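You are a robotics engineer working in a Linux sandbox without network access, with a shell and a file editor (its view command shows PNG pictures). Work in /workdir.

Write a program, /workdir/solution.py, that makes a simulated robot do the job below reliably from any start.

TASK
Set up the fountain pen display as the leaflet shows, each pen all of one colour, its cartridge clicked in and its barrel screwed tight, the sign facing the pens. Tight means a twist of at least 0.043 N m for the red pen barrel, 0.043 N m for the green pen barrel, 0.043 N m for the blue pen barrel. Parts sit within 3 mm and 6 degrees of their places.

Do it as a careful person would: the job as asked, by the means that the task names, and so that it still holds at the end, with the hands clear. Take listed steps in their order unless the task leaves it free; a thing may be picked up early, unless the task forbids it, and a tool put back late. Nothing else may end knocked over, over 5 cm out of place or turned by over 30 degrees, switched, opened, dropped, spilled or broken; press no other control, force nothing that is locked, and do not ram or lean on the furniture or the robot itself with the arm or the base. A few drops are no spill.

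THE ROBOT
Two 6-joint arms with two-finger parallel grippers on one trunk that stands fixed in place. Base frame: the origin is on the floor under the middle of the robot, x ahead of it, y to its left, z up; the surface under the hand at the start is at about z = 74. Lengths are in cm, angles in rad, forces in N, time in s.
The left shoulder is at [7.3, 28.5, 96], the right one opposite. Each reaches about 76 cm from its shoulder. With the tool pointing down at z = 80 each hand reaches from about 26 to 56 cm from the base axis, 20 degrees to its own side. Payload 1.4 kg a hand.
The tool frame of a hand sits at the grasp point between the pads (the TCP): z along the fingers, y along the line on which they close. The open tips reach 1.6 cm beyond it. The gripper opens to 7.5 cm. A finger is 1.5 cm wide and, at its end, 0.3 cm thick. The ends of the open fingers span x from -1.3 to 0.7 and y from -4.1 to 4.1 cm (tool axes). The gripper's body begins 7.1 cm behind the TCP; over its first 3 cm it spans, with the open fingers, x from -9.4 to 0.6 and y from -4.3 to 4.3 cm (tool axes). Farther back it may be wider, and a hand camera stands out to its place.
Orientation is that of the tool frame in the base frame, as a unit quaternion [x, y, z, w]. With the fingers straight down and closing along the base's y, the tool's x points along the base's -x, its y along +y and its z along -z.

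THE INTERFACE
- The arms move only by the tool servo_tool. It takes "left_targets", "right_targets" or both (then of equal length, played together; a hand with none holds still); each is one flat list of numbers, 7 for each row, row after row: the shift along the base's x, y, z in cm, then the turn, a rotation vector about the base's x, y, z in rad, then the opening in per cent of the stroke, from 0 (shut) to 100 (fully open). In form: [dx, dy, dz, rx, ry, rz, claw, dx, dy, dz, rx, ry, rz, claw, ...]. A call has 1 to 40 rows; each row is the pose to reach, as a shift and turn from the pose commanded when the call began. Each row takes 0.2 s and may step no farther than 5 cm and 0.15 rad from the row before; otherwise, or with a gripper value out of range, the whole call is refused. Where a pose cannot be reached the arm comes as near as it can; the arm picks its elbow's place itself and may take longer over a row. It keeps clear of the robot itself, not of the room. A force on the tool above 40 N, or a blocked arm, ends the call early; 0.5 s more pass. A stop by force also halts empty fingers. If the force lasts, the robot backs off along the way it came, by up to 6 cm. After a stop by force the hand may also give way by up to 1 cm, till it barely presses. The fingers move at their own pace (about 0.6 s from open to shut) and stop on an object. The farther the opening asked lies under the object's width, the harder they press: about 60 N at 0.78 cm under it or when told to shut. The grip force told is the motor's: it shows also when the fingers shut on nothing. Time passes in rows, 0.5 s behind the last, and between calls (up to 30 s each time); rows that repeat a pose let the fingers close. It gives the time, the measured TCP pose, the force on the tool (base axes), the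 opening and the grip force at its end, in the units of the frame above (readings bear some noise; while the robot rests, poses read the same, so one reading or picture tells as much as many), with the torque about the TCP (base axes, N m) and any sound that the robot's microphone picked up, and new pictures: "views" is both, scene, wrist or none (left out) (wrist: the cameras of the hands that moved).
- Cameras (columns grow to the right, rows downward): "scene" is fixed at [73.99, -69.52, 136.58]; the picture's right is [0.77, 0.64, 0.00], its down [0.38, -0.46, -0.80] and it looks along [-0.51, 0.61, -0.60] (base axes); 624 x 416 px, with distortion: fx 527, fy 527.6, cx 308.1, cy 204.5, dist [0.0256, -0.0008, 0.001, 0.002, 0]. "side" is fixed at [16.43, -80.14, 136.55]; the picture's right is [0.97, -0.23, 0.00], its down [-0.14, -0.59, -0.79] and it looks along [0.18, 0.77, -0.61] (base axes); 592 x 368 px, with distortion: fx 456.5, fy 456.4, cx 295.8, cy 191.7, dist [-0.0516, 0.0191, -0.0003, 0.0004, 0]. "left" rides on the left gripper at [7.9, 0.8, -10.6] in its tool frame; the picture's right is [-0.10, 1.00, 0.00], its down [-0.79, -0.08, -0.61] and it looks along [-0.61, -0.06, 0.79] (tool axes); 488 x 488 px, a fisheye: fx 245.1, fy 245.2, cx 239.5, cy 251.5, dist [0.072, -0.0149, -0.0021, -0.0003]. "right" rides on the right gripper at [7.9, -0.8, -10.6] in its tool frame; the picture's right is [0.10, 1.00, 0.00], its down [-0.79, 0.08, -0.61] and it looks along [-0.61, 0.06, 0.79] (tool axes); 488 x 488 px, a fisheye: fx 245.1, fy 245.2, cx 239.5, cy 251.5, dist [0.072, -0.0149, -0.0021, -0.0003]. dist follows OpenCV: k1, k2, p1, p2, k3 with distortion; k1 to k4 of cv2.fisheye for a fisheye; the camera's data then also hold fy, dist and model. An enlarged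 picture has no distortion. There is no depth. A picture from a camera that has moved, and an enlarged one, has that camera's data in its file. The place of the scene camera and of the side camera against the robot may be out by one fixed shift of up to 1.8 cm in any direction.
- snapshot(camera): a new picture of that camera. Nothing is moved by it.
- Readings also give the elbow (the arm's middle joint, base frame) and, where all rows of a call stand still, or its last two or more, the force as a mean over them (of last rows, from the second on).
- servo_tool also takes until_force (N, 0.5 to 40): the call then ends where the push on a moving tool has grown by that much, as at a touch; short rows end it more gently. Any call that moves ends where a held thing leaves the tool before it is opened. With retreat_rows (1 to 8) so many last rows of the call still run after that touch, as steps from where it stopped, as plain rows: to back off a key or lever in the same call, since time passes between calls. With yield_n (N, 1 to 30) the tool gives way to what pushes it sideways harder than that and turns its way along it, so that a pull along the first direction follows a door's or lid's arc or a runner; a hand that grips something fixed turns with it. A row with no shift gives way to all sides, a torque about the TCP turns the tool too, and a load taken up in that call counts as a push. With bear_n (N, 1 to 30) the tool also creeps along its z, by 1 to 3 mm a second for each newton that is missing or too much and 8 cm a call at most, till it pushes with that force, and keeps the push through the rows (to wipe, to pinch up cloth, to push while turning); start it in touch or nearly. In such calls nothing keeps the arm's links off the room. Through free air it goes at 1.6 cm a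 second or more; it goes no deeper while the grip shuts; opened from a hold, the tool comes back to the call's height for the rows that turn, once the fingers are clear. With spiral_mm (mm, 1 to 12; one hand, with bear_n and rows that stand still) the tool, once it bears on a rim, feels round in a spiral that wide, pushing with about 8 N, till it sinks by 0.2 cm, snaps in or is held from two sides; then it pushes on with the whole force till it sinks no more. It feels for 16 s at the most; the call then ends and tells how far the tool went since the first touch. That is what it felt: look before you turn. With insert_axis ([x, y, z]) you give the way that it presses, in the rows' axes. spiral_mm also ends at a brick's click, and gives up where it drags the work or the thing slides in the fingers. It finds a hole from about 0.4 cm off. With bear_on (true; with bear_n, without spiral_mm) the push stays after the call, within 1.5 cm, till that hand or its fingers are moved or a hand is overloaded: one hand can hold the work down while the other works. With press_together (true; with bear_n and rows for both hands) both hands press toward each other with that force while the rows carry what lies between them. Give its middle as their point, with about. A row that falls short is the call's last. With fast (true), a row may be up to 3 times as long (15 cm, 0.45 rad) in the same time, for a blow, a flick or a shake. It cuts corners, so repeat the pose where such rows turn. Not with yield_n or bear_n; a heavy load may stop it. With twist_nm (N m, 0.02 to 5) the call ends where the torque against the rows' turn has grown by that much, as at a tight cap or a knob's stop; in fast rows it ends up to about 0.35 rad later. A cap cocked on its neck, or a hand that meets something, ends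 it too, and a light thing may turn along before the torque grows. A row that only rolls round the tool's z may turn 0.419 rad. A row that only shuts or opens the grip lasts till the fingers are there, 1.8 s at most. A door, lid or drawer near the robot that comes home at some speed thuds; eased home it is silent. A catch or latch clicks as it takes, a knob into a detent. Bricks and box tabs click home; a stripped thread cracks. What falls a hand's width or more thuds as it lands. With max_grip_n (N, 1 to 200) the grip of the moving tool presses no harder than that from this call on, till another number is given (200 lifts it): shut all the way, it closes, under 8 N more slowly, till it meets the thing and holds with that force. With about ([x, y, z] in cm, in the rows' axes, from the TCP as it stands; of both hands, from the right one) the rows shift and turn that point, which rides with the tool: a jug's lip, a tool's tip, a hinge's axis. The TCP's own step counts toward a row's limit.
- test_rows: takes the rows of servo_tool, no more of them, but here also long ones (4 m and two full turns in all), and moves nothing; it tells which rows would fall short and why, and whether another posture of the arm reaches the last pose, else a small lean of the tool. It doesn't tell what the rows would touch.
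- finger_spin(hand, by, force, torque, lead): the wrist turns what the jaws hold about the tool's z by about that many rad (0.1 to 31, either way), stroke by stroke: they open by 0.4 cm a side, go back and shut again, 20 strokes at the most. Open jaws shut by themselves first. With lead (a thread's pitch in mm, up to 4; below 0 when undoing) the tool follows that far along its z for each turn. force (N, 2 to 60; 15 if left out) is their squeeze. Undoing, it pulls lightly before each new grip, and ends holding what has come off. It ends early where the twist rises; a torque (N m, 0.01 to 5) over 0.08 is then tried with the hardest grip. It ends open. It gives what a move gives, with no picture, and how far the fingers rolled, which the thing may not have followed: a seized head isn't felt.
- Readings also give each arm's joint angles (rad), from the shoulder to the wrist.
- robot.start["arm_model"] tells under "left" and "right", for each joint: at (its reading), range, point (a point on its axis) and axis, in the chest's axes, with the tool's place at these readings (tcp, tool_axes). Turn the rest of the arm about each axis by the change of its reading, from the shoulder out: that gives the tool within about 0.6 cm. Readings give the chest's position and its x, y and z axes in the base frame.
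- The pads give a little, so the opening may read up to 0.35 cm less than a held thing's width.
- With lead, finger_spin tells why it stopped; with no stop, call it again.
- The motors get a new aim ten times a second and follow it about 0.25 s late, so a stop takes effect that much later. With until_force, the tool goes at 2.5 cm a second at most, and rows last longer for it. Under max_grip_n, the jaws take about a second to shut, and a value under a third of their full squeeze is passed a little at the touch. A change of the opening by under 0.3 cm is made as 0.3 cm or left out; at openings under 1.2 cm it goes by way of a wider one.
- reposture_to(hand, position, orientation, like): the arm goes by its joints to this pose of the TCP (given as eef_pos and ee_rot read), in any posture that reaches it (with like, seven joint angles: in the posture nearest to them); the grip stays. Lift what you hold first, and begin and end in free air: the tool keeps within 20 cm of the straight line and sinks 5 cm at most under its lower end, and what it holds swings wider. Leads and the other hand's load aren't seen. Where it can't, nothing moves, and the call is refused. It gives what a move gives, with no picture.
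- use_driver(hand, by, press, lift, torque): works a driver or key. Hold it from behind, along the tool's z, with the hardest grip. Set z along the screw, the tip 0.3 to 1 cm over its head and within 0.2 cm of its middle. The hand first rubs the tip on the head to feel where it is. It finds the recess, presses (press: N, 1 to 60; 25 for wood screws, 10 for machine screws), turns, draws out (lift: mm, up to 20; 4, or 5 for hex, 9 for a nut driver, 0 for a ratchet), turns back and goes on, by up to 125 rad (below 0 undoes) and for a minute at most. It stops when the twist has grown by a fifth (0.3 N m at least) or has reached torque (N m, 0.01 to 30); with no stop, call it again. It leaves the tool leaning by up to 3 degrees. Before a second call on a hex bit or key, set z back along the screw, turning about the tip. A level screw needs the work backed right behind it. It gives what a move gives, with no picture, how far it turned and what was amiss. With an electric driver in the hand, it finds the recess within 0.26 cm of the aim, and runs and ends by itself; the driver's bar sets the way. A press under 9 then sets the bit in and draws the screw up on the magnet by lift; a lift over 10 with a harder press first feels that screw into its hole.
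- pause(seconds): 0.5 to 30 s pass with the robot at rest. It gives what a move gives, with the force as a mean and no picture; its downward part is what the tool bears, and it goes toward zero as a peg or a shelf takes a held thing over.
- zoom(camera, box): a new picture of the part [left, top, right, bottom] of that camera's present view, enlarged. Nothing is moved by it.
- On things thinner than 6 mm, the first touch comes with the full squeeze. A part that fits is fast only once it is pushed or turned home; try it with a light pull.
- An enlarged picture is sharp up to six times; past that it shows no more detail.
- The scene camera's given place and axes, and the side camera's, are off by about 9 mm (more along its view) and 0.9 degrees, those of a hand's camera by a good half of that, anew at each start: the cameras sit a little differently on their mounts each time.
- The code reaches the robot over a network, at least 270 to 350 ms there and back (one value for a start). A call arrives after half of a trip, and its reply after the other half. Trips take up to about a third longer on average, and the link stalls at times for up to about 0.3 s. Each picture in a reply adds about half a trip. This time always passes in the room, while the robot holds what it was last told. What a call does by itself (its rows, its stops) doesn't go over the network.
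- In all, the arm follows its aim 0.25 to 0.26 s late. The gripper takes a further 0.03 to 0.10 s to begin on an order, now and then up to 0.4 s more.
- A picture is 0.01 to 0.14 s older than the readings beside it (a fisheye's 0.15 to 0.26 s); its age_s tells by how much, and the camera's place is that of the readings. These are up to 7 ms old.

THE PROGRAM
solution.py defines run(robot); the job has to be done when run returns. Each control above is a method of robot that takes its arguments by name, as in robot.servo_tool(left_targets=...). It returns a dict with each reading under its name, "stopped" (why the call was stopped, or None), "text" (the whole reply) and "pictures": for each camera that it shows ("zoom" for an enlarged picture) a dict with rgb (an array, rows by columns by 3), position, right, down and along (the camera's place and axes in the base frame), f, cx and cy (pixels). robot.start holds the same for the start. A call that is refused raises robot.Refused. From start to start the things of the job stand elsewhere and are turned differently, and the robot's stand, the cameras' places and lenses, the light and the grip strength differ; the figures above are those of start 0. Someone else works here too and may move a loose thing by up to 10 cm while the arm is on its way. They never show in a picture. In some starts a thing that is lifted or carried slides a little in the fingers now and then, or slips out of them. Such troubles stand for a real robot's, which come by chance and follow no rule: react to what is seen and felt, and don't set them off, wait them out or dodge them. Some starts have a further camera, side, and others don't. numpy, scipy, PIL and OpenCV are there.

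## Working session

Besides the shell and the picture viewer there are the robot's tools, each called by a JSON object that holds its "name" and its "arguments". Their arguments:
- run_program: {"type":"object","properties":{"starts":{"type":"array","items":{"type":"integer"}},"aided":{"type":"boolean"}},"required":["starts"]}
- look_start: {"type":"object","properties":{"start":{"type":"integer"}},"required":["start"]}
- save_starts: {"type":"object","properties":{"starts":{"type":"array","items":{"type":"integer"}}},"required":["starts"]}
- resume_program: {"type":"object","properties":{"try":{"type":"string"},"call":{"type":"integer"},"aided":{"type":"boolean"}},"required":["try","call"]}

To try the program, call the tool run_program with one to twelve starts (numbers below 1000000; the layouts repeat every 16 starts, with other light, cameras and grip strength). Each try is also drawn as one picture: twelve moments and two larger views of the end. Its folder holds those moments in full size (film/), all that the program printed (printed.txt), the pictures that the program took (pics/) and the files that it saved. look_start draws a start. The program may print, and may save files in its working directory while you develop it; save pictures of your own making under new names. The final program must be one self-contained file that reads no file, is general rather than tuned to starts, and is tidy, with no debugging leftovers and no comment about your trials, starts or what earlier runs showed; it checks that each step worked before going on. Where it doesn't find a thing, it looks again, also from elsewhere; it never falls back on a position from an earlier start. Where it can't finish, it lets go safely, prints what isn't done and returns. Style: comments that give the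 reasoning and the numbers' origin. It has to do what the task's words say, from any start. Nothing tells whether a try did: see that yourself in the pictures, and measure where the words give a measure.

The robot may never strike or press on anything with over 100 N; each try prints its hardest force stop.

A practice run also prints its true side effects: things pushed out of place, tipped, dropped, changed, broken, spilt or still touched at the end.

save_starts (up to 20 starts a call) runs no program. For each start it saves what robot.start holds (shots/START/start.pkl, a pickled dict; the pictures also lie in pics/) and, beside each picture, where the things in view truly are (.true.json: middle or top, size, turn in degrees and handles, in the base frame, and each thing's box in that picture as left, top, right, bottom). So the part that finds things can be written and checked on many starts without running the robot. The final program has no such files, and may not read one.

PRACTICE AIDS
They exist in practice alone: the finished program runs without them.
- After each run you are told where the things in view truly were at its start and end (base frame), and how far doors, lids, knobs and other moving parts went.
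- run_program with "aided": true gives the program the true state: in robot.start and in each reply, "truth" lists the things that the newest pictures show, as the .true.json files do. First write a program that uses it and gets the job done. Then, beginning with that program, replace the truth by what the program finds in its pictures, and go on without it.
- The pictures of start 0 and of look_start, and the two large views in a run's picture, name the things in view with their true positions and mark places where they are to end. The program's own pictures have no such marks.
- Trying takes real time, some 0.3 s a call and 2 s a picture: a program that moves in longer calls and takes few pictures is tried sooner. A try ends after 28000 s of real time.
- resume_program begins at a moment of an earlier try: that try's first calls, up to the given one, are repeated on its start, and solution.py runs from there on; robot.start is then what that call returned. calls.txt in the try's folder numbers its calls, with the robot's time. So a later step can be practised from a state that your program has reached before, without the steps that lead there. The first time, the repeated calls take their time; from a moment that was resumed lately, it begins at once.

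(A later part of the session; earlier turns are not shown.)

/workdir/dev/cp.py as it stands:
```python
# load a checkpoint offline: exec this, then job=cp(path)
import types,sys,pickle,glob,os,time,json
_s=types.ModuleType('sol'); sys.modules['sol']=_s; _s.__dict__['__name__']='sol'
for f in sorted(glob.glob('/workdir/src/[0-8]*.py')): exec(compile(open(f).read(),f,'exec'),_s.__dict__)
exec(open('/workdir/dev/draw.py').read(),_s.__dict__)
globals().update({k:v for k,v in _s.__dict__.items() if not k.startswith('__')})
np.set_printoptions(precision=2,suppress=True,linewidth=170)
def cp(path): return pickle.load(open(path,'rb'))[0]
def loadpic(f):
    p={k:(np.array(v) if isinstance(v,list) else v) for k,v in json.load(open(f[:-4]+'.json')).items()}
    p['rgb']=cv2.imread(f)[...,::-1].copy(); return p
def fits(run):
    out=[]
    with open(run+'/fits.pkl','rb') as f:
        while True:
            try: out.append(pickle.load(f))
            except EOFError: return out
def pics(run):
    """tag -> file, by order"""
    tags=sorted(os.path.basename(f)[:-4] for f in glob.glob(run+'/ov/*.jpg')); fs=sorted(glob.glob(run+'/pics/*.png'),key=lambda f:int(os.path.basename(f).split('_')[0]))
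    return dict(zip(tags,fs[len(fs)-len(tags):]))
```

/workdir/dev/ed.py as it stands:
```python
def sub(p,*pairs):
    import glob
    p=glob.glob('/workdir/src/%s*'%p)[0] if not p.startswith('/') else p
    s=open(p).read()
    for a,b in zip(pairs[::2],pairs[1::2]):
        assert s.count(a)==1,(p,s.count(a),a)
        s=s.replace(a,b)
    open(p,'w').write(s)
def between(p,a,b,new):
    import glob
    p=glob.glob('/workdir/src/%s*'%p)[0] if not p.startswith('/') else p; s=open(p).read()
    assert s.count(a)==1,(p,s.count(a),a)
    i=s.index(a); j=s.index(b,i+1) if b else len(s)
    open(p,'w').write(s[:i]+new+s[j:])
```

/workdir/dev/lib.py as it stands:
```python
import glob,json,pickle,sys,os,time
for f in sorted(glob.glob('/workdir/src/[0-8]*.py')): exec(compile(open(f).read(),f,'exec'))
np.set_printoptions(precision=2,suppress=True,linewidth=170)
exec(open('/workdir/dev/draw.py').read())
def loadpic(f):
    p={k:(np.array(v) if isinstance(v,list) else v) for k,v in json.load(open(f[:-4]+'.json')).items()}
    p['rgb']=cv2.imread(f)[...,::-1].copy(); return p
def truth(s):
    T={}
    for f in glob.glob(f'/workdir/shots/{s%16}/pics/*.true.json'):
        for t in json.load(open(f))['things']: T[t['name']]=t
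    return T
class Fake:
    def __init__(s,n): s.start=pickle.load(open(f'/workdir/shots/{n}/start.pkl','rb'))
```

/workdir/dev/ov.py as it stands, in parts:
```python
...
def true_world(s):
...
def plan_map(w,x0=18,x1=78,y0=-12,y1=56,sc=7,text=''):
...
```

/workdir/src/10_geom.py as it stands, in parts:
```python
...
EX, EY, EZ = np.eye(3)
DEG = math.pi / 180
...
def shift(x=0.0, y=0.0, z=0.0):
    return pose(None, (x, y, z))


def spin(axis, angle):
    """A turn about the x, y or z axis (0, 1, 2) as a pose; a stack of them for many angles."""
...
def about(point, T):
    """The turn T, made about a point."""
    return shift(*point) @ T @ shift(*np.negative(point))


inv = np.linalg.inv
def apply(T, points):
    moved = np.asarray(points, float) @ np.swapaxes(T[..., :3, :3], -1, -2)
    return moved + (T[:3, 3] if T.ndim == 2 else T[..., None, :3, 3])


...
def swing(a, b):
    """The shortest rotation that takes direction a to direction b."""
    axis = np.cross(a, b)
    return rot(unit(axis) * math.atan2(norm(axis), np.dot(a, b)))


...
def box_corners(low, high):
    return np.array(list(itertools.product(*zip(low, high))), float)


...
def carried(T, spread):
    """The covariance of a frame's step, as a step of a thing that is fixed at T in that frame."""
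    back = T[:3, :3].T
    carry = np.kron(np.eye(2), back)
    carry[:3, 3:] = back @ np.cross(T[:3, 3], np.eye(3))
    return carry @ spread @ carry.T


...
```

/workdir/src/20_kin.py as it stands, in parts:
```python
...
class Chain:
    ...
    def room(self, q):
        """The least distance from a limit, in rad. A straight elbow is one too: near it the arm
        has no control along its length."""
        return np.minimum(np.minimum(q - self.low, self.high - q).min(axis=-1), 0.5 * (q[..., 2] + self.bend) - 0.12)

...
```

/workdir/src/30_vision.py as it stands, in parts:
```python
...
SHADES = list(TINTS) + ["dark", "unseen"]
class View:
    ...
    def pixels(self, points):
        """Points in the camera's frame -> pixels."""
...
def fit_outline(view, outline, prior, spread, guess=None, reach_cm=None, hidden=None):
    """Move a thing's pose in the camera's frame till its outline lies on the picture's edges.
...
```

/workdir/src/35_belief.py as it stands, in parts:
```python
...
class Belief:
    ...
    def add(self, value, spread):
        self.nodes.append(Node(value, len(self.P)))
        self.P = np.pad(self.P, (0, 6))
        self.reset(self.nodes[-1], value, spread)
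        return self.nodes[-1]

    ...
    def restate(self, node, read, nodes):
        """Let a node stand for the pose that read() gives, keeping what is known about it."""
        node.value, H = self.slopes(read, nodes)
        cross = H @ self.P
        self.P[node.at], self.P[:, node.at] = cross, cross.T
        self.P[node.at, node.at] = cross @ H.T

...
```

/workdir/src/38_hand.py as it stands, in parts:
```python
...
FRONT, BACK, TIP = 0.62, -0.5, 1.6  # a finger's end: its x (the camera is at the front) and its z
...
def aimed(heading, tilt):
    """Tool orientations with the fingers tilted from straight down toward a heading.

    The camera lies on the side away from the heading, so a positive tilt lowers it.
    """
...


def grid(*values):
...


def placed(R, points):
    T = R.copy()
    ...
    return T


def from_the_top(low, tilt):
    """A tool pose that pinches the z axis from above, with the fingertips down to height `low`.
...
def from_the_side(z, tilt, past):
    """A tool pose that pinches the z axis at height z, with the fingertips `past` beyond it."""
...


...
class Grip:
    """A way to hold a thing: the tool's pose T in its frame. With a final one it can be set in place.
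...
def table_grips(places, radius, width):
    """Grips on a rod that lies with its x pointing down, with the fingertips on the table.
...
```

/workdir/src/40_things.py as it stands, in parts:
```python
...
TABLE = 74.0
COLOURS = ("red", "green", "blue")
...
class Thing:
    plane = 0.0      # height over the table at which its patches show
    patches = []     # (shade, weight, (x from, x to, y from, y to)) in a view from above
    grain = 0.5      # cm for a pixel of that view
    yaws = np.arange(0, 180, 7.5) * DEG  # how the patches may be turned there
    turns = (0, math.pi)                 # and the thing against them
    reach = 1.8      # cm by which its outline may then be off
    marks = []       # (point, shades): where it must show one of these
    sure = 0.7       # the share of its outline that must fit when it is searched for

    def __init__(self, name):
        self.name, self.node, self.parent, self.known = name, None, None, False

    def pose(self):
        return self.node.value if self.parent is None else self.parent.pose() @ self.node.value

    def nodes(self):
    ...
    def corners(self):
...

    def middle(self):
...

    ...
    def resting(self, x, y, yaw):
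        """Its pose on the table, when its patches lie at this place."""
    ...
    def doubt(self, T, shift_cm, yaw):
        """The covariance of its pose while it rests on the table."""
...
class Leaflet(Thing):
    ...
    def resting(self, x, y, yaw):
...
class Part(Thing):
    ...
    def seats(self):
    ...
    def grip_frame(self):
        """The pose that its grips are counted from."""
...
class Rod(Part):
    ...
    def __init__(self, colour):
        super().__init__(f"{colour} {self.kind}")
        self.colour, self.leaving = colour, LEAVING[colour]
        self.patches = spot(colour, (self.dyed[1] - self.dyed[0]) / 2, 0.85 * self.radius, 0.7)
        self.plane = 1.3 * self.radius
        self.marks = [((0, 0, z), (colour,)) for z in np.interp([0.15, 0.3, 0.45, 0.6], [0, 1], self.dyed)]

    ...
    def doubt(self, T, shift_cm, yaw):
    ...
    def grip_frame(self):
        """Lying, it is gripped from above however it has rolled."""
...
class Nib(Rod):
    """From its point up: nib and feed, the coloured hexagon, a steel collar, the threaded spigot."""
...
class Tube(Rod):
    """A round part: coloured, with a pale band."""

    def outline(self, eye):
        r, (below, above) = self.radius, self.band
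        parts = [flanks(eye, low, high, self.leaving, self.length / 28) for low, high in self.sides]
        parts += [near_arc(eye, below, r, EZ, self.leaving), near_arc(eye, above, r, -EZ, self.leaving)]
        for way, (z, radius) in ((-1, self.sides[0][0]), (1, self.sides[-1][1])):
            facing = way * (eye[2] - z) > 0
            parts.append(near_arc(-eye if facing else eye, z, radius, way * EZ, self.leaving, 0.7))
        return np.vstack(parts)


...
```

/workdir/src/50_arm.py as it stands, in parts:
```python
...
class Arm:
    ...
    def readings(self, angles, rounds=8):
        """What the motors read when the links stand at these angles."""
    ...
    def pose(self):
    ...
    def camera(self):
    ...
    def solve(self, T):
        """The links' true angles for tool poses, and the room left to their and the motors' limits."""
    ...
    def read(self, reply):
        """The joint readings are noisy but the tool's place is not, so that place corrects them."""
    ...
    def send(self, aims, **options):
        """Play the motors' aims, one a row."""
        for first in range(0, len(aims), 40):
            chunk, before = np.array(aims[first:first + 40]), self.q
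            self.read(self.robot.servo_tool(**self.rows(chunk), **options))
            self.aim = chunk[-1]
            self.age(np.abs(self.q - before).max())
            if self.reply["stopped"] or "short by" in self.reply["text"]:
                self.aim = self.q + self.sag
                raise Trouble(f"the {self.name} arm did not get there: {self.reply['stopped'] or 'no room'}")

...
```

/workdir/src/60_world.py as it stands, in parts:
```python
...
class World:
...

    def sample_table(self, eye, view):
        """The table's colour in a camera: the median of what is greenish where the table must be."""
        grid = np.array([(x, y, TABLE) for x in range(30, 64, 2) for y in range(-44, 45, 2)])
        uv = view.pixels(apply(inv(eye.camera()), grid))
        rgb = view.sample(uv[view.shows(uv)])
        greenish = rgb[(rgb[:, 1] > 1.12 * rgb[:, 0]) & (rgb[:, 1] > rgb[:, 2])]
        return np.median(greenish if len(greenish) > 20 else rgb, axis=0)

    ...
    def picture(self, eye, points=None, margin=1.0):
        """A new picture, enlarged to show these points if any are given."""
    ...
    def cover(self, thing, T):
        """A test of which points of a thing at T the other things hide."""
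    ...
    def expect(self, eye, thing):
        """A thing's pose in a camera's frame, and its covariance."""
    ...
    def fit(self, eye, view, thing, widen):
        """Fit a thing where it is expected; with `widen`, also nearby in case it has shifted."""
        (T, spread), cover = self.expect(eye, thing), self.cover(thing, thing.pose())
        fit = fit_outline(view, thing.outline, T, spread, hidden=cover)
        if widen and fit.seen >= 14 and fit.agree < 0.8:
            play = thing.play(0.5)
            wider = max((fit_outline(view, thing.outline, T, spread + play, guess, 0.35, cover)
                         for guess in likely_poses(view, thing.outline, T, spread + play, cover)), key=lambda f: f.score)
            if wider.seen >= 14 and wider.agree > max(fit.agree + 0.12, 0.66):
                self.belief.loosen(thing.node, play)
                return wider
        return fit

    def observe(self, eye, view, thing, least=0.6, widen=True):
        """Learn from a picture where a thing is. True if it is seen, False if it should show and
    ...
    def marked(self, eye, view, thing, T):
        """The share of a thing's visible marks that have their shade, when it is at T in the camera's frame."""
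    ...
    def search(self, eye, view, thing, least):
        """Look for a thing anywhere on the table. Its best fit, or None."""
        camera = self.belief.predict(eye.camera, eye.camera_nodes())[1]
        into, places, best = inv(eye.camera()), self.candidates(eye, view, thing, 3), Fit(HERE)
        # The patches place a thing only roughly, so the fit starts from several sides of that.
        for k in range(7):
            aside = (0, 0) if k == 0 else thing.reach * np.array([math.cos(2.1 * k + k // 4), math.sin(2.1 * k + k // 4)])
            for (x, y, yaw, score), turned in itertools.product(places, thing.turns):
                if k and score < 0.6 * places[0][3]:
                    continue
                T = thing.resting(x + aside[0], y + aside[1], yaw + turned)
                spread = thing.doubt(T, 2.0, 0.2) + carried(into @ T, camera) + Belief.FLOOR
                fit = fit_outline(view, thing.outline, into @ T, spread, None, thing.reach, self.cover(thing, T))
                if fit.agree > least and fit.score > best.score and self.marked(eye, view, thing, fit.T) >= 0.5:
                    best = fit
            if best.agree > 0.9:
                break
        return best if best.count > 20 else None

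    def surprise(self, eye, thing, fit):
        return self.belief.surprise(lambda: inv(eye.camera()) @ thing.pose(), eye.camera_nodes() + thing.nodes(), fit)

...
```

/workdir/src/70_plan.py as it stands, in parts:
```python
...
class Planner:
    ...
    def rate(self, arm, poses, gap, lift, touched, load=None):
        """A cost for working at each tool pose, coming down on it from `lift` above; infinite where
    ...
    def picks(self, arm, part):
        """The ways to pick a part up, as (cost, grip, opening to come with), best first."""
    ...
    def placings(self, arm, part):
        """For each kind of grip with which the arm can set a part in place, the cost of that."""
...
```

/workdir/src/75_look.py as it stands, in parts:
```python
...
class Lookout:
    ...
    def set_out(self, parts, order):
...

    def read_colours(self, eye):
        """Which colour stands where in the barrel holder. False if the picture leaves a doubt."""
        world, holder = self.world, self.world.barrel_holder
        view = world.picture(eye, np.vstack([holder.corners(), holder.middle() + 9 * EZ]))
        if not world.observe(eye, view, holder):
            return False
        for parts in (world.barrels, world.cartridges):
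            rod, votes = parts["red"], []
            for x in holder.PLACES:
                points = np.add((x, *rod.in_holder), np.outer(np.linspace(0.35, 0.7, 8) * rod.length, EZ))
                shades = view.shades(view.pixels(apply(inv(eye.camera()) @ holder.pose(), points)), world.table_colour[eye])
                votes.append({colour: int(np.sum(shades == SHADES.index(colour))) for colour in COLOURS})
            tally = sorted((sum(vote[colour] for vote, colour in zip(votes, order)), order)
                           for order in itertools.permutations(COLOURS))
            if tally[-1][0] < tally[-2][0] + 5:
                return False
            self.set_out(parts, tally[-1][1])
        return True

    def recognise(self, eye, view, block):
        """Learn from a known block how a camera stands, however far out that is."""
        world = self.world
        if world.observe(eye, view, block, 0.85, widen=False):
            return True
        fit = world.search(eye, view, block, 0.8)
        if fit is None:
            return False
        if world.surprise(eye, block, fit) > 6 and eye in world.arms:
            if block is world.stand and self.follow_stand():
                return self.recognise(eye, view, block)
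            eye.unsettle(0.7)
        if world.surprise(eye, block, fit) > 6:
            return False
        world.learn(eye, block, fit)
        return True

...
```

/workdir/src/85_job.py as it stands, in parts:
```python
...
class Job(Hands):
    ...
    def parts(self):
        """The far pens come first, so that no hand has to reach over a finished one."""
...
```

```bash
cd /workdir && sed -n '/^class Fit/,$p' src/30_vision.py; cat dev/ov.py dev/feas.py
```

```text
class Fit:
    """What a picture tells of a pose: `rows @ (step from T) = rest`, each row good to about 1."""

    def __init__(self, T, rows=np.zeros((0, 6)), rest=None, agree=0.0, count=0, seen=0):
        self.T, self.rows, self.rest = T, rows, np.zeros(len(rows)) if rest is None else rest
        self.agree, self.count, self.seen = agree, count, seen

    @property
    def score(self):
        return self.count * self.agree ** 3


def pixel_slopes(view, T, points, normal):
    """How far each sample moves along its normal for a step of the pose."""
    P = apply(T, points)
    here = view.pixels(P)
    pull = np.stack([((view.pixels(P + 1e-3 * axis) - here) * normal).sum(axis=1) for axis in T[:3, :3].T], 1) / 1e-3
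    return here, np.c_[pull, np.cross(points, pull)]


def likely_poses(view, outline, T, spread, hidden):
    """Of thousands of poses drawn around T, the few at which the outline lies best on changes of colour."""
    eye = inv(T)[:3, 3]
    edges = outline(eye)
    edges = edges[~hidden(edges[:, :3], eye)]
    edges = edges[::1 + len(edges) // 120]
    steps = np.random.default_rng(0).multivariate_normal(np.zeros(6), spread, 4000, check_valid="ignore")
    poses = np.tile(np.eye(4), (len(steps), 1, 1))
    poses[:, :3, :3], poses[:, :3, 3] = Rotation.from_rotvec(steps[:, 3:]).as_matrix(), steps[:, :3]
    poses, blur = T @ poses, max(1, round(0.08 * view.f[0] / norm(eye)))
    inner, outer = (view.pixels(apply(poses, edges[:, :3] + way * edges[:, 6:9])) for way in (-0.16, 0.16))
    change = np.log(view.sample(outer, blur) + 14) - np.log(view.sample(inner, blur) + 14)
    # A change of the expected kind says more than just any change.
    strength = np.where(edges[:, 9:12].any(axis=1), np.tanh((change * edges[:, 9:12]).sum(axis=2) / 0.4),
                        0.5 * np.tanh(np.linalg.norm(change, axis=2) / 0.4))
    score = np.where(view.shows(inner) & view.shows(outer), strength, 0.2) @ edges[:, 12]
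    places, found = view.pixels(apply(poses, edges[::8, :3])), []
    for _ in range(5):
        found.append(score.argmax())
        score[np.linalg.norm(places - places[found[-1]], axis=2).mean(axis=1) < 3 * blur] = -np.inf
    return poses[found]


def fit_outline(view, outline, prior, spread, guess=None, reach_cm=None, hidden=None):
    """Move a thing's pose in the camera's frame till its outline lies on the picture's edges.

    outline(eye) gives the edges seen from a point of the thing's frame. The pose is expected at
    `prior` with covariance `spread`. hidden(points, eye) tells which samples other things cover.
    """
    T = prior if guess is None else guess
    # A seventh unknown lets the whole outline swell, as blur and exposure make it do.
    stiffness = np.diag(np.r_[np.zeros(6), 1 / 0.4 ** 2])
    stiffness[:6, :6] = inv(spread + 1e-10 * np.eye(6))
    reach, swell = None, 0.0
    while True:
        eye = inv(T)[:3, 3]
        edges = outline(eye)
        P = apply(T, edges[:, :3])
        uv = view.pixels(P)
        seen = view.shows(uv) & (P[:, 2] > 1)
        if hidden and seen.any():
            seen[seen] = ~hidden(edges[seen, :3], eye)
        if seen.sum() < 8:
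            return Fit(T)
        edges, uv, per_cm = edges[seen], uv[seen], view.f[0] / np.median(np.linalg.norm(P[seen], axis=1))
        tangent, outward = (view.pixels(apply(T, edges[:, :3] + 0.01 * edges[:, k:k + 3])) - uv for k in (3, 6))
        normal = unit(np.c_[-tangent[:, 1], tangent[:, 0]])
        normal *= np.where((normal * outward).sum(axis=1) < 0, -1, 1)[:, None]
        finest = max(2.5, 0.05 * per_cm)
        if reach is None:
            J = pixel_slopes(view, T, edges[:, :3], normal)[1]
            likely = 2.5 * math.sqrt(np.percentile(((J @ spread) * J).sum(axis=1), 80))
            reach = max(min(likely, (reach_cm or 1.2) * per_cm, 70), 1.6 * finest)
        offsets, strengths = find_edges(view, uv, normal, edges[:, 9:12], reach)
        strengths *= view.shows(uv[:, None] + offsets[..., None] * normal[:, None])
        row = np.arange(len(uv))
        for part in (0.5, 0.28, 0.18):
            scale = part * reach
            now, J = pixel_slopes(view, T, edges[:, :3], normal)
            J = np.c_[J, np.ones(len(J))]
            miss = offsets - ((now - uv) * normal).sum(axis=1)[:, None] - swell
            trust = np.minimum(strengths / 0.15, 1) / (1 + (miss / (1.5 * scale)) ** 2) ** 2
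            best = trust.argmax(axis=1)
            miss, trust = miss[row, best], trust[row, best]
            # Neighbouring samples share their errors, so each counts for a quarter.
            w = 0.25 * trust * edges[:, 12] / scale ** 2
            info, pull = J.T @ (J * w[:, None]), J.T @ (w * miss)
            step = np.linalg.solve(info + stiffness, pull + stiffness @ np.r_[gap_between(T, prior), -swell])
            T, swell = nudge(T, step[:6]), swell + step[6]
        if reach <= finest:
            break
        reach = max(finest, 0.55 * reach)
    good = (np.abs(miss) < 0.5 * finest) & (strengths[row, best] > 0)
    pull = pull - info @ step - stiffness[6] * swell
    share = info[:6, 6] / (info[6, 6] + stiffness[6, 6])
    sizes, axes = np.linalg.eigh(info[:6, :6] - np.outer(share, info[6, :6]))
    sizes, axes = np.sqrt(sizes[sizes > 1e-3]), axes[:, sizes > 1e-3]
    return Fit(T, axes.T * sizes[:, None], axes.T @ (pull[:6] - share * pull[6]) / sizes,
               float(np.average(good, weights=edges[:, 12])), int(good.sum()), len(good))
exec(open('/workdir/dev/lib.py').read())
NAME={'stand':'wooden pen stand','nib holder':'nib holder','barrel holder':'barrel holder','bottle':'square ink bottle','leaflet':'fountain pen leaflet','sign':'header sign'}
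def tpose(th,tr):
    n=NAME.get(th.name,th.name.replace('cartridge','ink cartridge').replace(' barrel',' pen barrel'))
    t=tr[n]; x,y,z=t['centre']; yaw=t['yaw']*DEG
    if isinstance(th,Nib): return upright(x,y,z,yaw-math.pi/2)@spin(1,math.pi/2)@shift(z=-2.9)
    if isinstance(th,(Rod,Sign,Bottle)): return upright(x,y,t['foot_top_z'][0],yaw)
    return th.resting(x,y,yaw)
def fitfree(v,th,T0,uv=None,sp=(0.5,0.08)):
    T=inv(v.told)@T0
    if uv is not None:   # uv: pixel of the thing's middle
        c=apply(T,np.mean([np.add(b[1],b[2])/2 for b in th.boxes],axis=0)); d=norm(c); r=unit(np.r_[(np.array(uv)-v.centre)/v.f,1])
        T=pose(swing(unit(c),r))@T
    best=None
    rolls=np.arange(0,60,15)*DEG if isinstance(th,Nib) else [0]
    for r in rolls:
      for k in range(5):
        g=shift(*(np.random.default_rng(k).normal(size=3)*0.3*(k>0)))@T@spin(2,r)
        f=fit_outline(v,th.outline,g,variances(*[sp[0]*2]*3,*[sp[1]]*3),None,0.6)
        if best is None or f.score>best.score: best=f
    return best
def true_world(s):
    w=World(Fake(s)); tr=truth(s); Z=1e-6*np.eye(6)
    for th in w.things:
        if th is w.leaflet: continue
        par={Cartridge:w.barrel_holder,Barrel:w.barrel_holder,Sign:w.nib_holder}.get(type(th))
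        T=tpose(th,tr) if th is not w.sign else w.nib_holder.pose()@NibHolder.SIGN
        w.put(th,par,T if par is None else inv(par.pose())@T,Z)
    e=w.fixed[0]
    w.observe(e,e.lens,w.stand)
    if not w.locate(e,e.lens,w.leaflet): print('no leaflet')
    return w
def plan_map(w,x0=18,x1=78,y0=-12,y1=56,sc=7,text=''):
    im=np.full((int((x1-x0)*sc),int((y1-y0)*sc),3),40,np.uint8)
    px=lambda P:np.c_[(y1-P[:,1])*sc,(x1-P[:,0])*sc]
    for y in(30,-30):
        for r in(50,60): cv2.circle(im,tuple(int(v) for v in px(np.array([[6,y]]))[0]),r*sc,(70,70,70),1)
    for th in w.known():
        col={'red':(255,60,60),'green':(60,255,60),'blue':(90,140,255)}.get(getattr(th,'colour',''),(200,200,200))
        for T,lo,hi in th.placed_boxes():
            cv2.polylines(im,[cv2.convexHull((16*px(apply(T,box_corners(lo,hi)))).astype(np.int32))],True,col,1,cv2.LINE_AA,4)
    cv2.putText(im,text,(3,14),0,0.5,(255,255,0),1)
    return im
exec(open('/workdir/dev/ov.py').read())
def tilt(g): return math.degrees(math.atan2(-g.T[2,0],-g.T[2,2]))
for s in map(int,sys.argv[2:]):
    w=true_world(s); P=Planner(w); out=[]; t0=time.time()
    for a in w.arms:
        side=np.sign(a.chain.base[1,3]); a.q=a.solve(placed(aimed(0.9*side,0),(23,50*side,99)))[0]
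    for part in [*w.nibs.values(),*w.cartridges.values(),*w.barrels.values(),w.sign,w.bottle]:
        if part.name.split()[-1][0] in sys.argv[1] or (part is w.bottle and 'o' in sys.argv[1]):
            pl=P.fetching(part)
            out.append("%s:%s"%(part.name[0]+part.name.split()[-1][0],"NONE" if pl is None else "%.1f%s"%(pl[2].cost,pl[0].name[0])))
        w.put(part,part.base,part.seat,1e-6*np.eye(6))
    print(s,' '.join(out),'%.0fs'%(time.time()-t0),flush=True)
```

```bash
cd /workdir && python - <<'E'
exec(open('dev/ed.py').read())
sub('50','''                self.aim = self.q + self.sag
''','''                # The robot now counts its rows from where the tool stands.
                self.aim, self.sag = self.q, np.zeros(6)
''')
sub('40','''    sure = 0.7       # the share''','''    reversed = spin(2, math.pi)          # how it may be taken for itself, turned round
    sure = 0.7       # the share''',
'''        self.plane = 1.3 * self.radius
''','''        self.plane, self.reversed = 1.3 * self.radius, about(np.mean(self.dyed) * EZ, spin(0, math.pi))
''')
sub('60','''    def sample_table(''','''    def turn_round(self, thing):
        self.belief.restate(thing.node, lambda: thing.node.value @ thing.reversed, [thing.node])

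    def sample_table(''',
'''        if widen and fit.seen >= 14 and fit.agree < 0.8:
            play = thing.play(0.5)
''','''        if widen and fit.seen >= 14 and fit.agree < 0.8:
            if isinstance(thing, Rod) and not isinstance(thing.parent, Thing):
                # From afar, one end of a rod looks much like the other.
                self.turn_round(thing)
                other = fit_outline(view, thing.outline, *self.expect(eye, thing), hidden=self.cover(thing, thing.pose()))
                if other.seen >= 0.6 * fit.seen and other.agree > max(fit.agree + 0.2, 0.75):
                    return other
                self.turn_round(thing)
            play = thing.play(0.5)
''')
between('60','''        # The patches place a thing only roughly''','''    def surprise(''','''
        def better(T, reach):
            spread = thing.doubt(T, 2.0, 0.2) + carried(into @ T, camera) + Belief.FLOOR
            fit = fit_outline(view, thing.outline, into @ T, spread, None, reach, self.cover(thing, T))
            good = fit.agree > least and fit.score > best.score and self.marked(eye, view, thing, fit.T) >= 0.5
            return fit if good else best

        # The patches place a thing only roughly, so the fit starts from several sides of that.
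        for k in range(7):
            aside = (0, 0) if k == 0 else thing.reach * np.array([math.cos(2.1 * k + k // 4), math.sin(2.1 * k + k // 4)])
            for (x, y, yaw, score), turned in itertools.product(places, thing.turns):
                if k == 0 or score > 0.6 * places[0][3]:
                    best = better(thing.resting(x + aside[0], y + aside[1], yaw + turned), thing.reach)
            if best.agree > 0.9:
                break
        if best.count and math.pi in thing.turns:
            best = better(eye.camera() @ best.T @ thing.reversed, thing.reach / 2)
        return best if best.count > 20 else None

''')
between('75','''    def read_colours(self, eye):''','''    def recognise(''','''    def read_colours(self, eye):
        """Which way round the barrel holder stands, and which colour where in it. False if the
        picture leaves a doubt."""
        world, holder = self.world, self.world.barrel_holder
        view = world.picture(eye, np.vstack([holder.corners(), holder.middle() + 9 * EZ]))
        if not world.observe(eye, view, holder):
            return False
        for _ in range(2):
            clear = all([self.vote(eye, view, parts) for parts in (world.barrels, world.cartridges)])
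            fits = [world.fit(eye, view, rod, False) for rod in (*world.barrels.values(), *world.cartridges.values())]
            if clear and sum(fit.agree > 0.6 for fit in fits) >= 4:
                return True
            world.turn_round(holder)
        return False

    def vote(self, eye, view, parts):
        """Set a row of rods out by the shades at their places. Tells whether those are clear."""
        world, holder, rod, votes = self.world, self.world.barrel_holder, parts["red"], []
        for x in holder.PLACES:
            points = np.add((x, *rod.in_holder), np.outer(np.linspace(0.35, 0.7, 8) * rod.length, EZ))
            shades = view.shades(view.pixels(apply(inv(eye.camera()) @ holder.pose(), points)), world.table_colour[eye])
            votes.append({colour: int(np.sum(shades == SHADES.index(colour))) for colour in COLOURS})
        tally = sorted((sum(vote[colour] for vote, colour in zip(votes, order)), order)
                       for order in itertools.permutations(COLOURS))
        self.set_out(parts, tally[-1][1])
        return tally[-1][0] >= tally[-2][0] + 5

''')
E
python - <<'E'
exec(open('/workdir/dev/cp.py').read())
j=cp('/workdir/runs/027_start26/cp_1.pkl'); w=j.world; P=j.planner; c=w.cartridges['red']
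for a in w.arms:
    pl=P.placings(a,c); print(a.name,sorted((round(math.degrees(math.atan2(-k[0].T[2,0],-k[0].T[2,2]))),round(v,1)) for k,v in pl.items()))
    pk=P.picks(a,c); d={}
    for cost,g,o in pk: d.setdefault(round(math.degrees(math.atan2(-g.T[2,0],-g.T[2,2]))),round(cost,1))
    print(d)
a=w.arms[1]
for t in (30,38,45):
    T=c.seats()@from_the_top(2.1,t); q,room=a.solve(T); k=room.argmax(); print(t,q[k],a.readings(q[k]),room[k],q[k,2]+a.chain.bend)
print(a.chain.bend,a.chain.low,a.chain.high,a.chain.upper,a.chain.fore,a.chain.neck,a.chain.tool)
E
```

```text
left [(-15, np.float64(1.1)), (0, np.float64(1.5)), (20, np.float64(0.0)), (30, np.float64(0.2)), (38, np.float64(0.4)), (45, np.float64(0.7)), (52, np.float64(1.1)), (59, np.float64(1.6))]
{38: np.float64(0.5), 45: np.float64(0.7), 52: np.float64(1.1), 59: np.float64(1.6)}
right [(30, np.float64(0.2)), (38, np.float64(0.4)), (45, np.float64(0.7)), (52, np.float64(1.1)), (59, np.float64(1.6))]
{20: np.float64(0.0), 10: np.float64(0.1), 0: np.float64(0.2), 30: np.float64(0.2), 38: np.float64(0.4), -15: np.float64(0.7), 45: np.float64(0.7), 52: np.float64(1.1), 59: np.float64(1.6)}
30 [0.65 1.03 0.9  0.69 0.04 0.07] [0.64 0.99 0.96 0.63 0.01 0.13] 0.24055244741662224 0.6631308368311016
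38 [0.65 0.88 1.24 0.36 0.05 0.07] [0.65 0.85 1.29 0.31 0.02 0.13] 0.40247713278057373 1.0039192690400658
45 [0.65 0.79 1.46 0.1  0.06 0.07] [0.65 0.77 1.5  0.05 0.04 0.12] 0.5089226599087165 1.2230256627842608
-0.2401362965434024 [-2.58 -1.54  0.03 -1.54 -1.54 -2.06] [3.02 2.06 3.05 1.54 1.54 2.06] 26.399623103370246 25.228400662745152 7.396329719752028 [ 4.4  -0.01 16.63]
```

```bash
cd /workdir && python - <<'E'
exec(open('dev/ed.py').read())
sub('40','''    """A round part: coloured, with a pale band."""
''','''    """A round part: coloured, with a pale band."""

    def seats(self):
        """The nib unit rocks in its socket, but rights itself under what is set on it."""
        T = self.base.pose()
        return about(apply(T, Nib.length * EZ), pose(swing(T[:3, 2], EZ))) @ super().seats()
''')
E
(timeout 560 python dev/feas.py u 0 1 2 3 4 5 6 7 > /tmp/f1.txt 2>&1 &  timeout 560 python dev/feas.py u 8 9 10 11 12 13 14 15 > /tmp/f2.txt 2>&1; wait); cat /tmp/f1.txt /tmp/f2.txt; python - <<'E'
exec(open('/workdir/dev/ov.py').read())
ims=[plan_map(true_world(s),sc=6,text=str(s)) for s in (2,6,14,1,3,7,11,12,13)]
cv2.imwrite('/workdir/dev/a.png',np.vstack([np.hstack(ims[k:k+3]) for k in (0,3,6)])[...,::-1])
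E
```

```text
0 ru:0.4l gu:1.7r bu:0.0l 2s
1 ru:0.4l gu:0.1l bu:1.4l 2s
2 ru:0.4l gu:NONE bu:4.5l 2s
3 ru:0.8l gu:0.0r bu:0.1l 2s
4 ru:0.1l gu:0.1l bu:0.1l 2s
5 ru:0.9l gu:0.0l bu:0.0l 2s
6 ru:0.0l gu:0.1l bu:NONE 2s
7 ru:0.1l gu:0.0r bu:3.4l 2s
8 ru:1.0l gu:0.1l bu:0.1l 2s
9 ru:0.5r gu:0.4l bu:0.1l 2s
10 ru:0.8l gu:0.5r bu:0.6l 2s
11 ru:4.2r gu:2.1l bu:0.0l 2s
12 ru:2.4r gu:2.5l bu:0.1l 2s
13 ru:3.4l gu:0.8l bu:2.0l 2s
14 ru:0.1l gu:1.7l bu:NONE 2s
15 ru:0.4l gu:0.0l bu:0.0l 2s
```

View /workdir/dev/a.png

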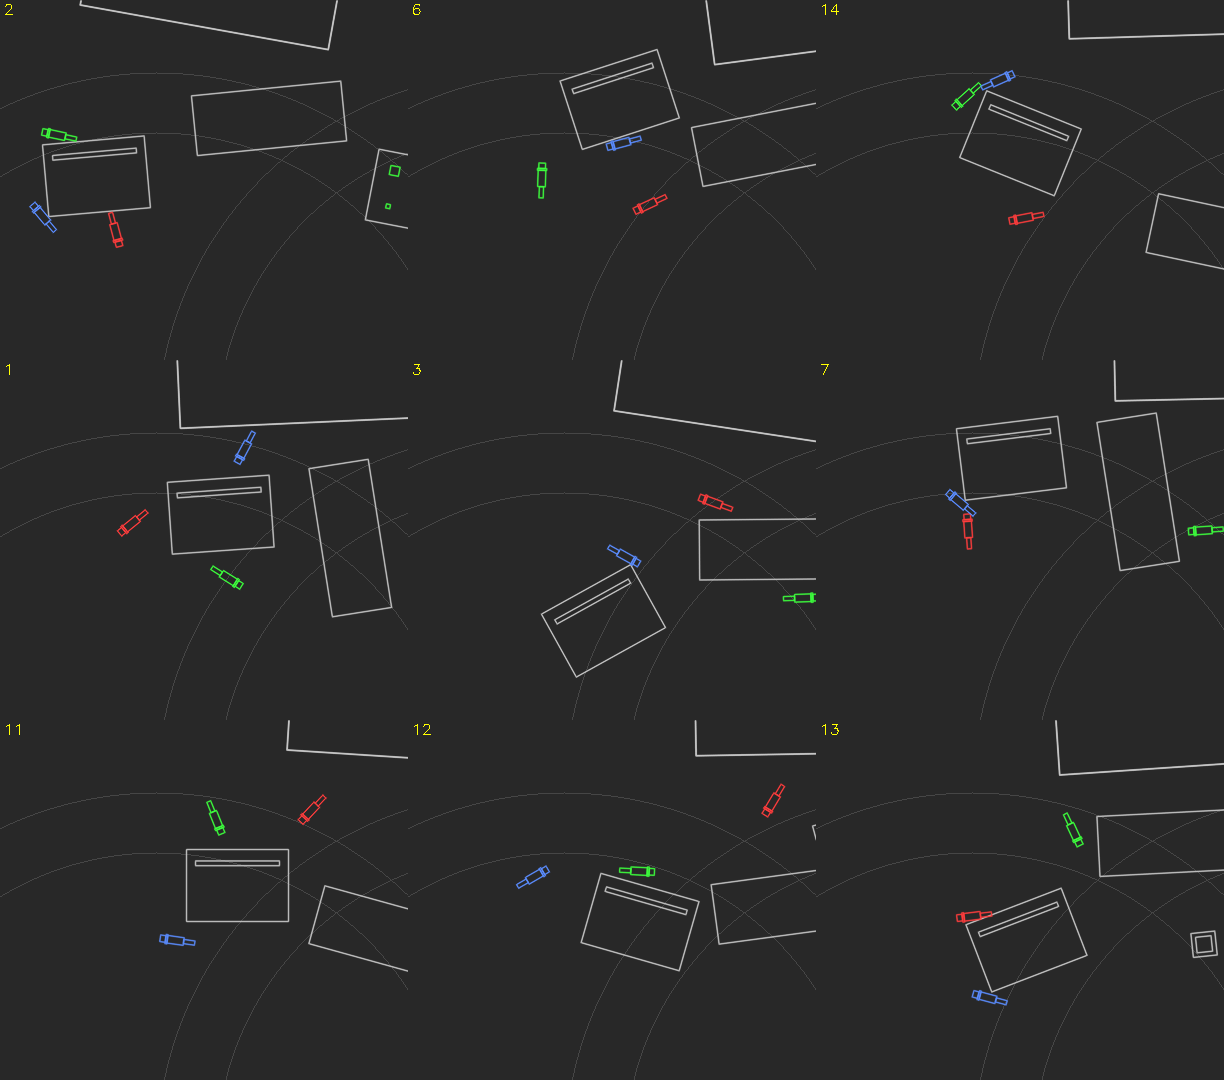

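```bash
cd /workdir && cat > dev/sh1.py <<'E'
exec(open('/workdir/dev/ov.py').read())
def ori():
    h,t,s=grid(np.arange(0,360,12)*DEG,np.arange(-30,76,12)*DEG,np.arange(-48,49,12)*DEG)
    return aimed(h,t)@spin(0,s),np.c_[h,t,s]/DEG
for s,col,gone in ((2,'green',()),(6,'blue',()),(14,'blue',('green',))):
    w=true_world(s); P=Planner(w); n=w.nibs[col]
    for g in gone: w.nibs[g].known=False
    print('==',s,col,apply(n.pose(),[(0,0,0),(0,0,5.8)]).round(1).tolist())
    for name,gr in (('hex',table_grips([(2.2,0),(2.7,0),(3.5,0),(4.2,0)],0.73,1.26)),('spigot',table_grips([(5.5,0),(5.8,0)],0.73,1.11)),('feed',table_grips([(1.2,0),(0.7,0)],0.73,0.9))):
        n.lying_grips=gr
        for a in w.arms:
            pk=P.picks(a,n)
            if pk: print(name,a.name,len(pk),[(round(c,1),round(o,1)) for c,g,o in pk[:3]])
    R,ang=ori(); F=n.grip_frame()
    for name,z,y,u in (('axial spigot',6.2,0,(0,0,-1)),('axial point',-0.4,0,(0,0,1)),*[('side z%.1f %+d'%(z,k),z,k*(r+0.15),(0,-k,0)) for z,r in ((0.7,0.4),(3.3,0.7),(5.4,0.56)) for k in (-1,1)],('top',3.3,0,(0,0,0))):
        u=F[:3,:3]@u; c=apply(F,(0,y,z)); tips=apply(R,box_corners((BACK,-0.3,TIP),(FRONT,0.3,TIP)))
        mid=tips.mean(axis=1); p=c-mid-u*((tips-mid[:,None])@u).max(axis=1)[:,None]; p[:,2]=TABLE+(0.1 if name!='top' else 1.3)-tips[...,2].min(axis=1)
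        T=placed(R,p)
        for a in w.arms:
            cost=P.rate(a,T,0,4,[n]); ok=np.isfinite(cost)
            if ok.any():
                c2=cost[ok]+P.rate(a,shift(*3*u)@T[ok],0,0.1,[n]); k=c2.argmin()
                print(name,a.name,ok.sum(),np.isfinite(c2).sum(),'%.1f'%c2[k],ang[ok][k])
E
python dev/sh1.py
```

```text
== 2 green [[54.9, 43.4, 74.7], [56.1, 49.0, 74.7]]
spigot left 25 [(np.float64(2.6), 3.5), (np.float64(2.7), 3.0), (np.float64(3.1), 3.0)]
axial spigot left 77 0 inf [ 0. 30. 24.]
side z0.7 -1 left 2 0 inf [  0.   6. -24.]
side z3.3 -1 left 13 0 inf [  0.  18. -24.]
side z5.4 -1 left 47 0 inf [  0.  18. -12.]
side z5.4 +1 left 8 3 2.5 [ 0. 42. 36.]
top left 3 3 1.7 [  0.   6. -36.]
== 6 blue [[55.1, 17.3, 74.7], [53.5, 22.9, 74.7]]
feed left 46 [(np.float64(3.7), 1.4), (np.float64(3.8), 1.4), (np.float64(3.9), 1.4)]
axial spigot left 254 220 0.2 [288.  30. -48.]
axial spigot right 12 8 1.5 [324.  30. -48.]
axial point left 224 192 0.0 [288.  18. -36.]
axial point right 25 9 0.4 [132.   6.  48.]
side z0.7 -1 left 25 21 1.4 [288.  42. -36.]
side z0.7 -1 right 3 3 2.7 [300.  30. -48.]
side z0.7 +1 left 350 0 inf [  0.  18. -24.]
side z0.7 +1 right 37 0 inf [  0.  30. -36.]
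side z3.3 +1 left 401 0 inf [  0.  18. -36.]
side z3.3 +1 right 32 0 inf [  0.  30. -48.]
side z5.4 +1 left 410 0 inf [  0.  18. -24.]
side z5.4 +1 right 25 0 inf [  0.  30. -48.]
top left 336 336 0.0 [288.   6. -48.]
top right 30 30 0.3 [312.  30. -48.]
== 14 blue [[63.4, 28.4, 74.7], [65.8, 23.2, 74.7]]
spigot left 5 [(np.float64(5.2), 4.1), (np.float64(5.4), 4.1), (np.float64(6.3), 4.1)]
axial point left 57 0 inf [ 0. 30. 24.]
side z0.7 +1 left 32 0 inf [ 0. 30. 36.]
side z3.3 +1 left 8 0 inf [24. 18. 36.]
side z5.4 +1 left 3 0 inf [ 0. 30. 24.]
top left 2 2 4.9 [ 72. -18.  24.]
```

```bash
cd /workdir && grep -n "\.final\|final" src/*.py | cut -c1-140; cat > dev/sh2.py <<'E'
exec(open('/workdir/dev/ov.py').read())
def end_grips(length,radius):
    gs=[]
    for way,lean in itertools.product((-1,1),(0,-15,15,-28,28,-38,38,-45,45)):
        T=about((0,0,length/2),spin(0,way*math.pi/2))@from_the_side(length/2,90+lean,0.8*radius)
        g=Grip(T,length,(lean/40)**2,False); g.note=(way,lean); gs.append(g)
    return gs
for s,col,gone in ((2,'green',()),(6,'blue',()),(14,'blue',('green',)),(2,'blue',()),(7,'blue',('red',)),(11,'red',()),(13,'red',())):
    w=true_world(s); P=Planner(w); n=w.nibs[col]
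    for g in gone: w.nibs[g].known=False
    print('==',s,col)
    for name,gr in (('hex',Nib.lying_grips),('ends',end_grips(5.8,.73)),('spigot',table_grips([(5.2,0),(5.5,0),(5.8,0)],0.73,1.11)),('feed',table_grips([(1.2,0),(0.7,0)],0.73,0.9))):
        n.lying_grips=gr
        for a in w.arms:
            pk=P.picks(a,n)
            if pk: print(name,a.name,len(pk),[(round(float(c),1),round(float(o),1),getattr(g,'note','')) for c,g,o in pk[:3]])
E
python dev/sh2.py
```

```text
src/38_hand.py:112:    """A way to hold a thing: the tool's pose T in its frame. With a final one it can be set in place.
src/38_hand.py:117:    def __init__(self, T, width, cost, final, kind=None, entry=None, span=None):
src/38_hand.py:118:        self.T, self.width, self.cost, self.final, self.kind = T, width, cost, final, kind
src/38_hand.py:125:        return Grip(self.T, self.width, self.cost + cost, self.final, self.kind, entry, span)
src/38_hand.py:131:    return [Grip(spin(2, 2 * math.pi * k / count) @ grip.T, grip.width, grip.cost, grip.final,
== 2 green
spigot left 31 [(2.6, 3.5, ''), (2.7, 3.0, ''), (3.1, 3.0, '')]
== 6 blue
ends left 1 [(2.4, 7.3, (1, 45))]
feed left 46 [(3.7, 1.4, ''), (3.8, 1.4, ''), (3.9, 1.4, '')]
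== 14 blue
spigot left 7 [(5.2, 4.1, ''), (5.4, 4.1, ''), (5.9, 4.1, '')]
== 2 blue
hex left 31 [(5.3, 4.3, ''), (5.6, 4.3, ''), (5.8, 4.3, '')]
ends left 8 [(0.0, 7.3, (-1, 0)), (0.1, 7.3, (-1, -15)), (0.2, 7.3, (1, 15))]
spigot left 372 [(0.5, 2.6, ''), (0.6, 2.6, ''), (0.7, 2.6, '')]
feed left 227 [(1.6, 2.4, ''), (1.7, 2.4, ''), (1.7, 2.8, '')]
== 7 blue
hex left 46 [(4.5, 4.3, ''), (4.5, 4.3, ''), (4.8, 4.3, '')]
ends left 4 [(0.1, 7.3, (1, 15)), (0.5, 7.3, (1, 28)), (0.9, 7.3, (1, 38))]
spigot left 422 [(0.5, 2.6, ''), (0.5, 2.6, ''), (0.6, 2.6, '')]
feed left 329 [(1.6, 2.4, ''), (1.6, 2.4, ''), (1.7, 2.8, '')]
== 11 red
hex left 17 [(4.1, 3.2, ''), (4.2, 4.3, ''), (4.3, 3.2, '')]
hex right 39 [(4.5, 2.8, ''), (4.8, 3.7, ''), (4.8, 3.2, '')]
ends right 1 [(2.1, 7.3, (1, 45))]
spigot left 38 [(2.4, 2.6, ''), (2.5, 2.6, ''), (2.7, 2.6, '')]
spigot right 73 [(4.2, 2.6, ''), (4.2, 2.6, ''), (4.2, 2.6, '')]
feed left 20 [(5.1, 3.3, ''), (5.1, 3.8, ''), (5.5, 3.8, '')]
feed right 30 [(4.8, 2.4, ''), (4.9, 2.4, ''), (5.1, 2.8, '')]
== 13 red
hex left 9 [(4.5, 4.3, ''), (4.6, 4.3, ''), (4.9, 4.3, '')]
spigot left 433 [(0.1, 2.6, ''), (0.2, 2.6, ''), (0.5, 2.6, '')]
```

```bash
cd /workdir && grep -h -A3 "TEST" runs/027_start*/log.txt | cut -c1-330 | head -20; grep -c TEST runs/027_start*/log.txt
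```

```text
  61  121      TEST right hand would fall short: row 21, 22, 23, 24, 25, 26, 27, 28, 29, 30, 31, 32, 33, 34, 35 (row 21: joint 4 at its end (1 is at the shoulder); short by 1.5 cm and 3.334 rad; another posture of the arm reaches the last pose)
  61  121      PATH [-2.58 -1.54  0.03 -1.54 -1.54 -2.06] [3.02 2.06 3.05 1.54 1.54 2.06] [-0.85  0.15  1.65  1.31 -0.02 -0.02] [-0.7   0.17  1.73  1.05 -0.18 -0.21] [-0.49  0.19  1.85  0.68 -0.41 -0.48] [-0.25  0.23  1.98  0.26 -0.66 -0.78] [-0.02  0.26  2.12 -0.16 -0.91 -1.08] [ 0.18  0.29  2.23 -0.51 -1.12 -1.32] [ 0.31  0.31
  62  127        left 13 rows at [44.2 -0.  88. ] miss mm [ 2.1 -0.1  0.5] q [  1  -5   5 -15  -5  -5]
  62  127      > check_hold left
--
  64  127      TEST right hand would fall short: row 24 (row 24: the arm would meet the other arm; short by 1.6 cm and 5.271 rad; another posture of the arm reaches the last pose)
  64  127      PATH [-2.58 -1.54  0.03 -1.54 -1.54 -2.06] [3.02 2.06 3.05 1.54 1.54 2.06] [-0.83  0.14  1.65  1.31  0.02 -0.02] [-0.58  0.14  1.76  1.06  0.11 -0.24] [-0.23  0.13  1.91  0.71  0.24 -0.54] [ 0.18  0.12  2.09  0.31  0.4  -0.89] [ 0.58  0.12  2.26 -0.08  0.55 -1.22] [ 0.91  0.11  2.39 -0.4   0.68 -1.5 ] [ 1.13  0.11
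  65  130        left 6 rows at [44.  10.  93.8] miss mm [ 0.3  0.2 -2. ] q [  0  17 -20  30   1  16]
  65  130      > check_hold left
--
 216  400      TEST left hand would fall short: row 21 (row 21: the arm would meet the other arm; short by 0.8 cm and 4.747 rad; another posture of the arm reaches the last pose)
 216  400      PATH [-3.02 -1.54  0.03 -1.54 -1.54 -2.06] [2.58 2.06 3.05 1.54 1.54 2.06] [ 0.86  0.1   1.67  1.29 -0.02 -0.02] [ 0.56  0.08  1.69  1.2  -0.11 -0.15] [ 0.14  0.06  1.7   1.08 -0.24 -0.32] [-0.31  0.04  1.71  0.95 -0.38 -0.51] [-0.69  0.04  1.7   0.86 -0.49 -0.67] [-0.88  0.05  1.71  0.8  -0.56 -0.7 ] [-0.95  0.06
 217  402        right 4 rows at [37.1  0.  94.2] miss mm [0.5 0.  1.7] q [  0 -15  13 -25   5  12]
 217  402      > check_hold right
--
 219  402      TEST left hand would fall short: row 19, 20, 21, 22, 23, 24, 25, 26, 27, 28 (row 19: joint 6 at its end (1 is at the shoulder); short by 1.3 cm and 2.374 rad; another posture of the arm reaches the last pose)
 219  402      PATH [-3.02 -1.54  0.03 -1.54 -1.54 -2.06] [2.58 2.06 3.05 1.54 1.54 2.06] [ 0.86  0.1   1.68  1.29 -0.03  0.03] [ 0.56  0.09  1.75  1.19 -0.14  0.25] [ 0.13  0.07  1.85  1.05 -0.29  0.55] [-0.36  0.07  1.94  0.91 -0.47  0.88] [-0.83  0.08  2.02  0.79 -0.64  1.19] [-1.2   0.1   2.06  0.69 -0.78  1.44] [-1.38  0.11
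 220  409        right 20 rows at [43.8 10.2 87. ] miss mm [ -1.6   2.3 -10.2] q [  1  12 -13  34 -11  -9]
 220  409      > check_hold right
--
runs/027_start20/log.txt:0
runs/027_start21/log.txt:2
runs/027_start24/log.txt:0
runs/027_start25/log.txt:0
runs/027_start26/log.txt:2
runs/027_start48/log.txt:1
```

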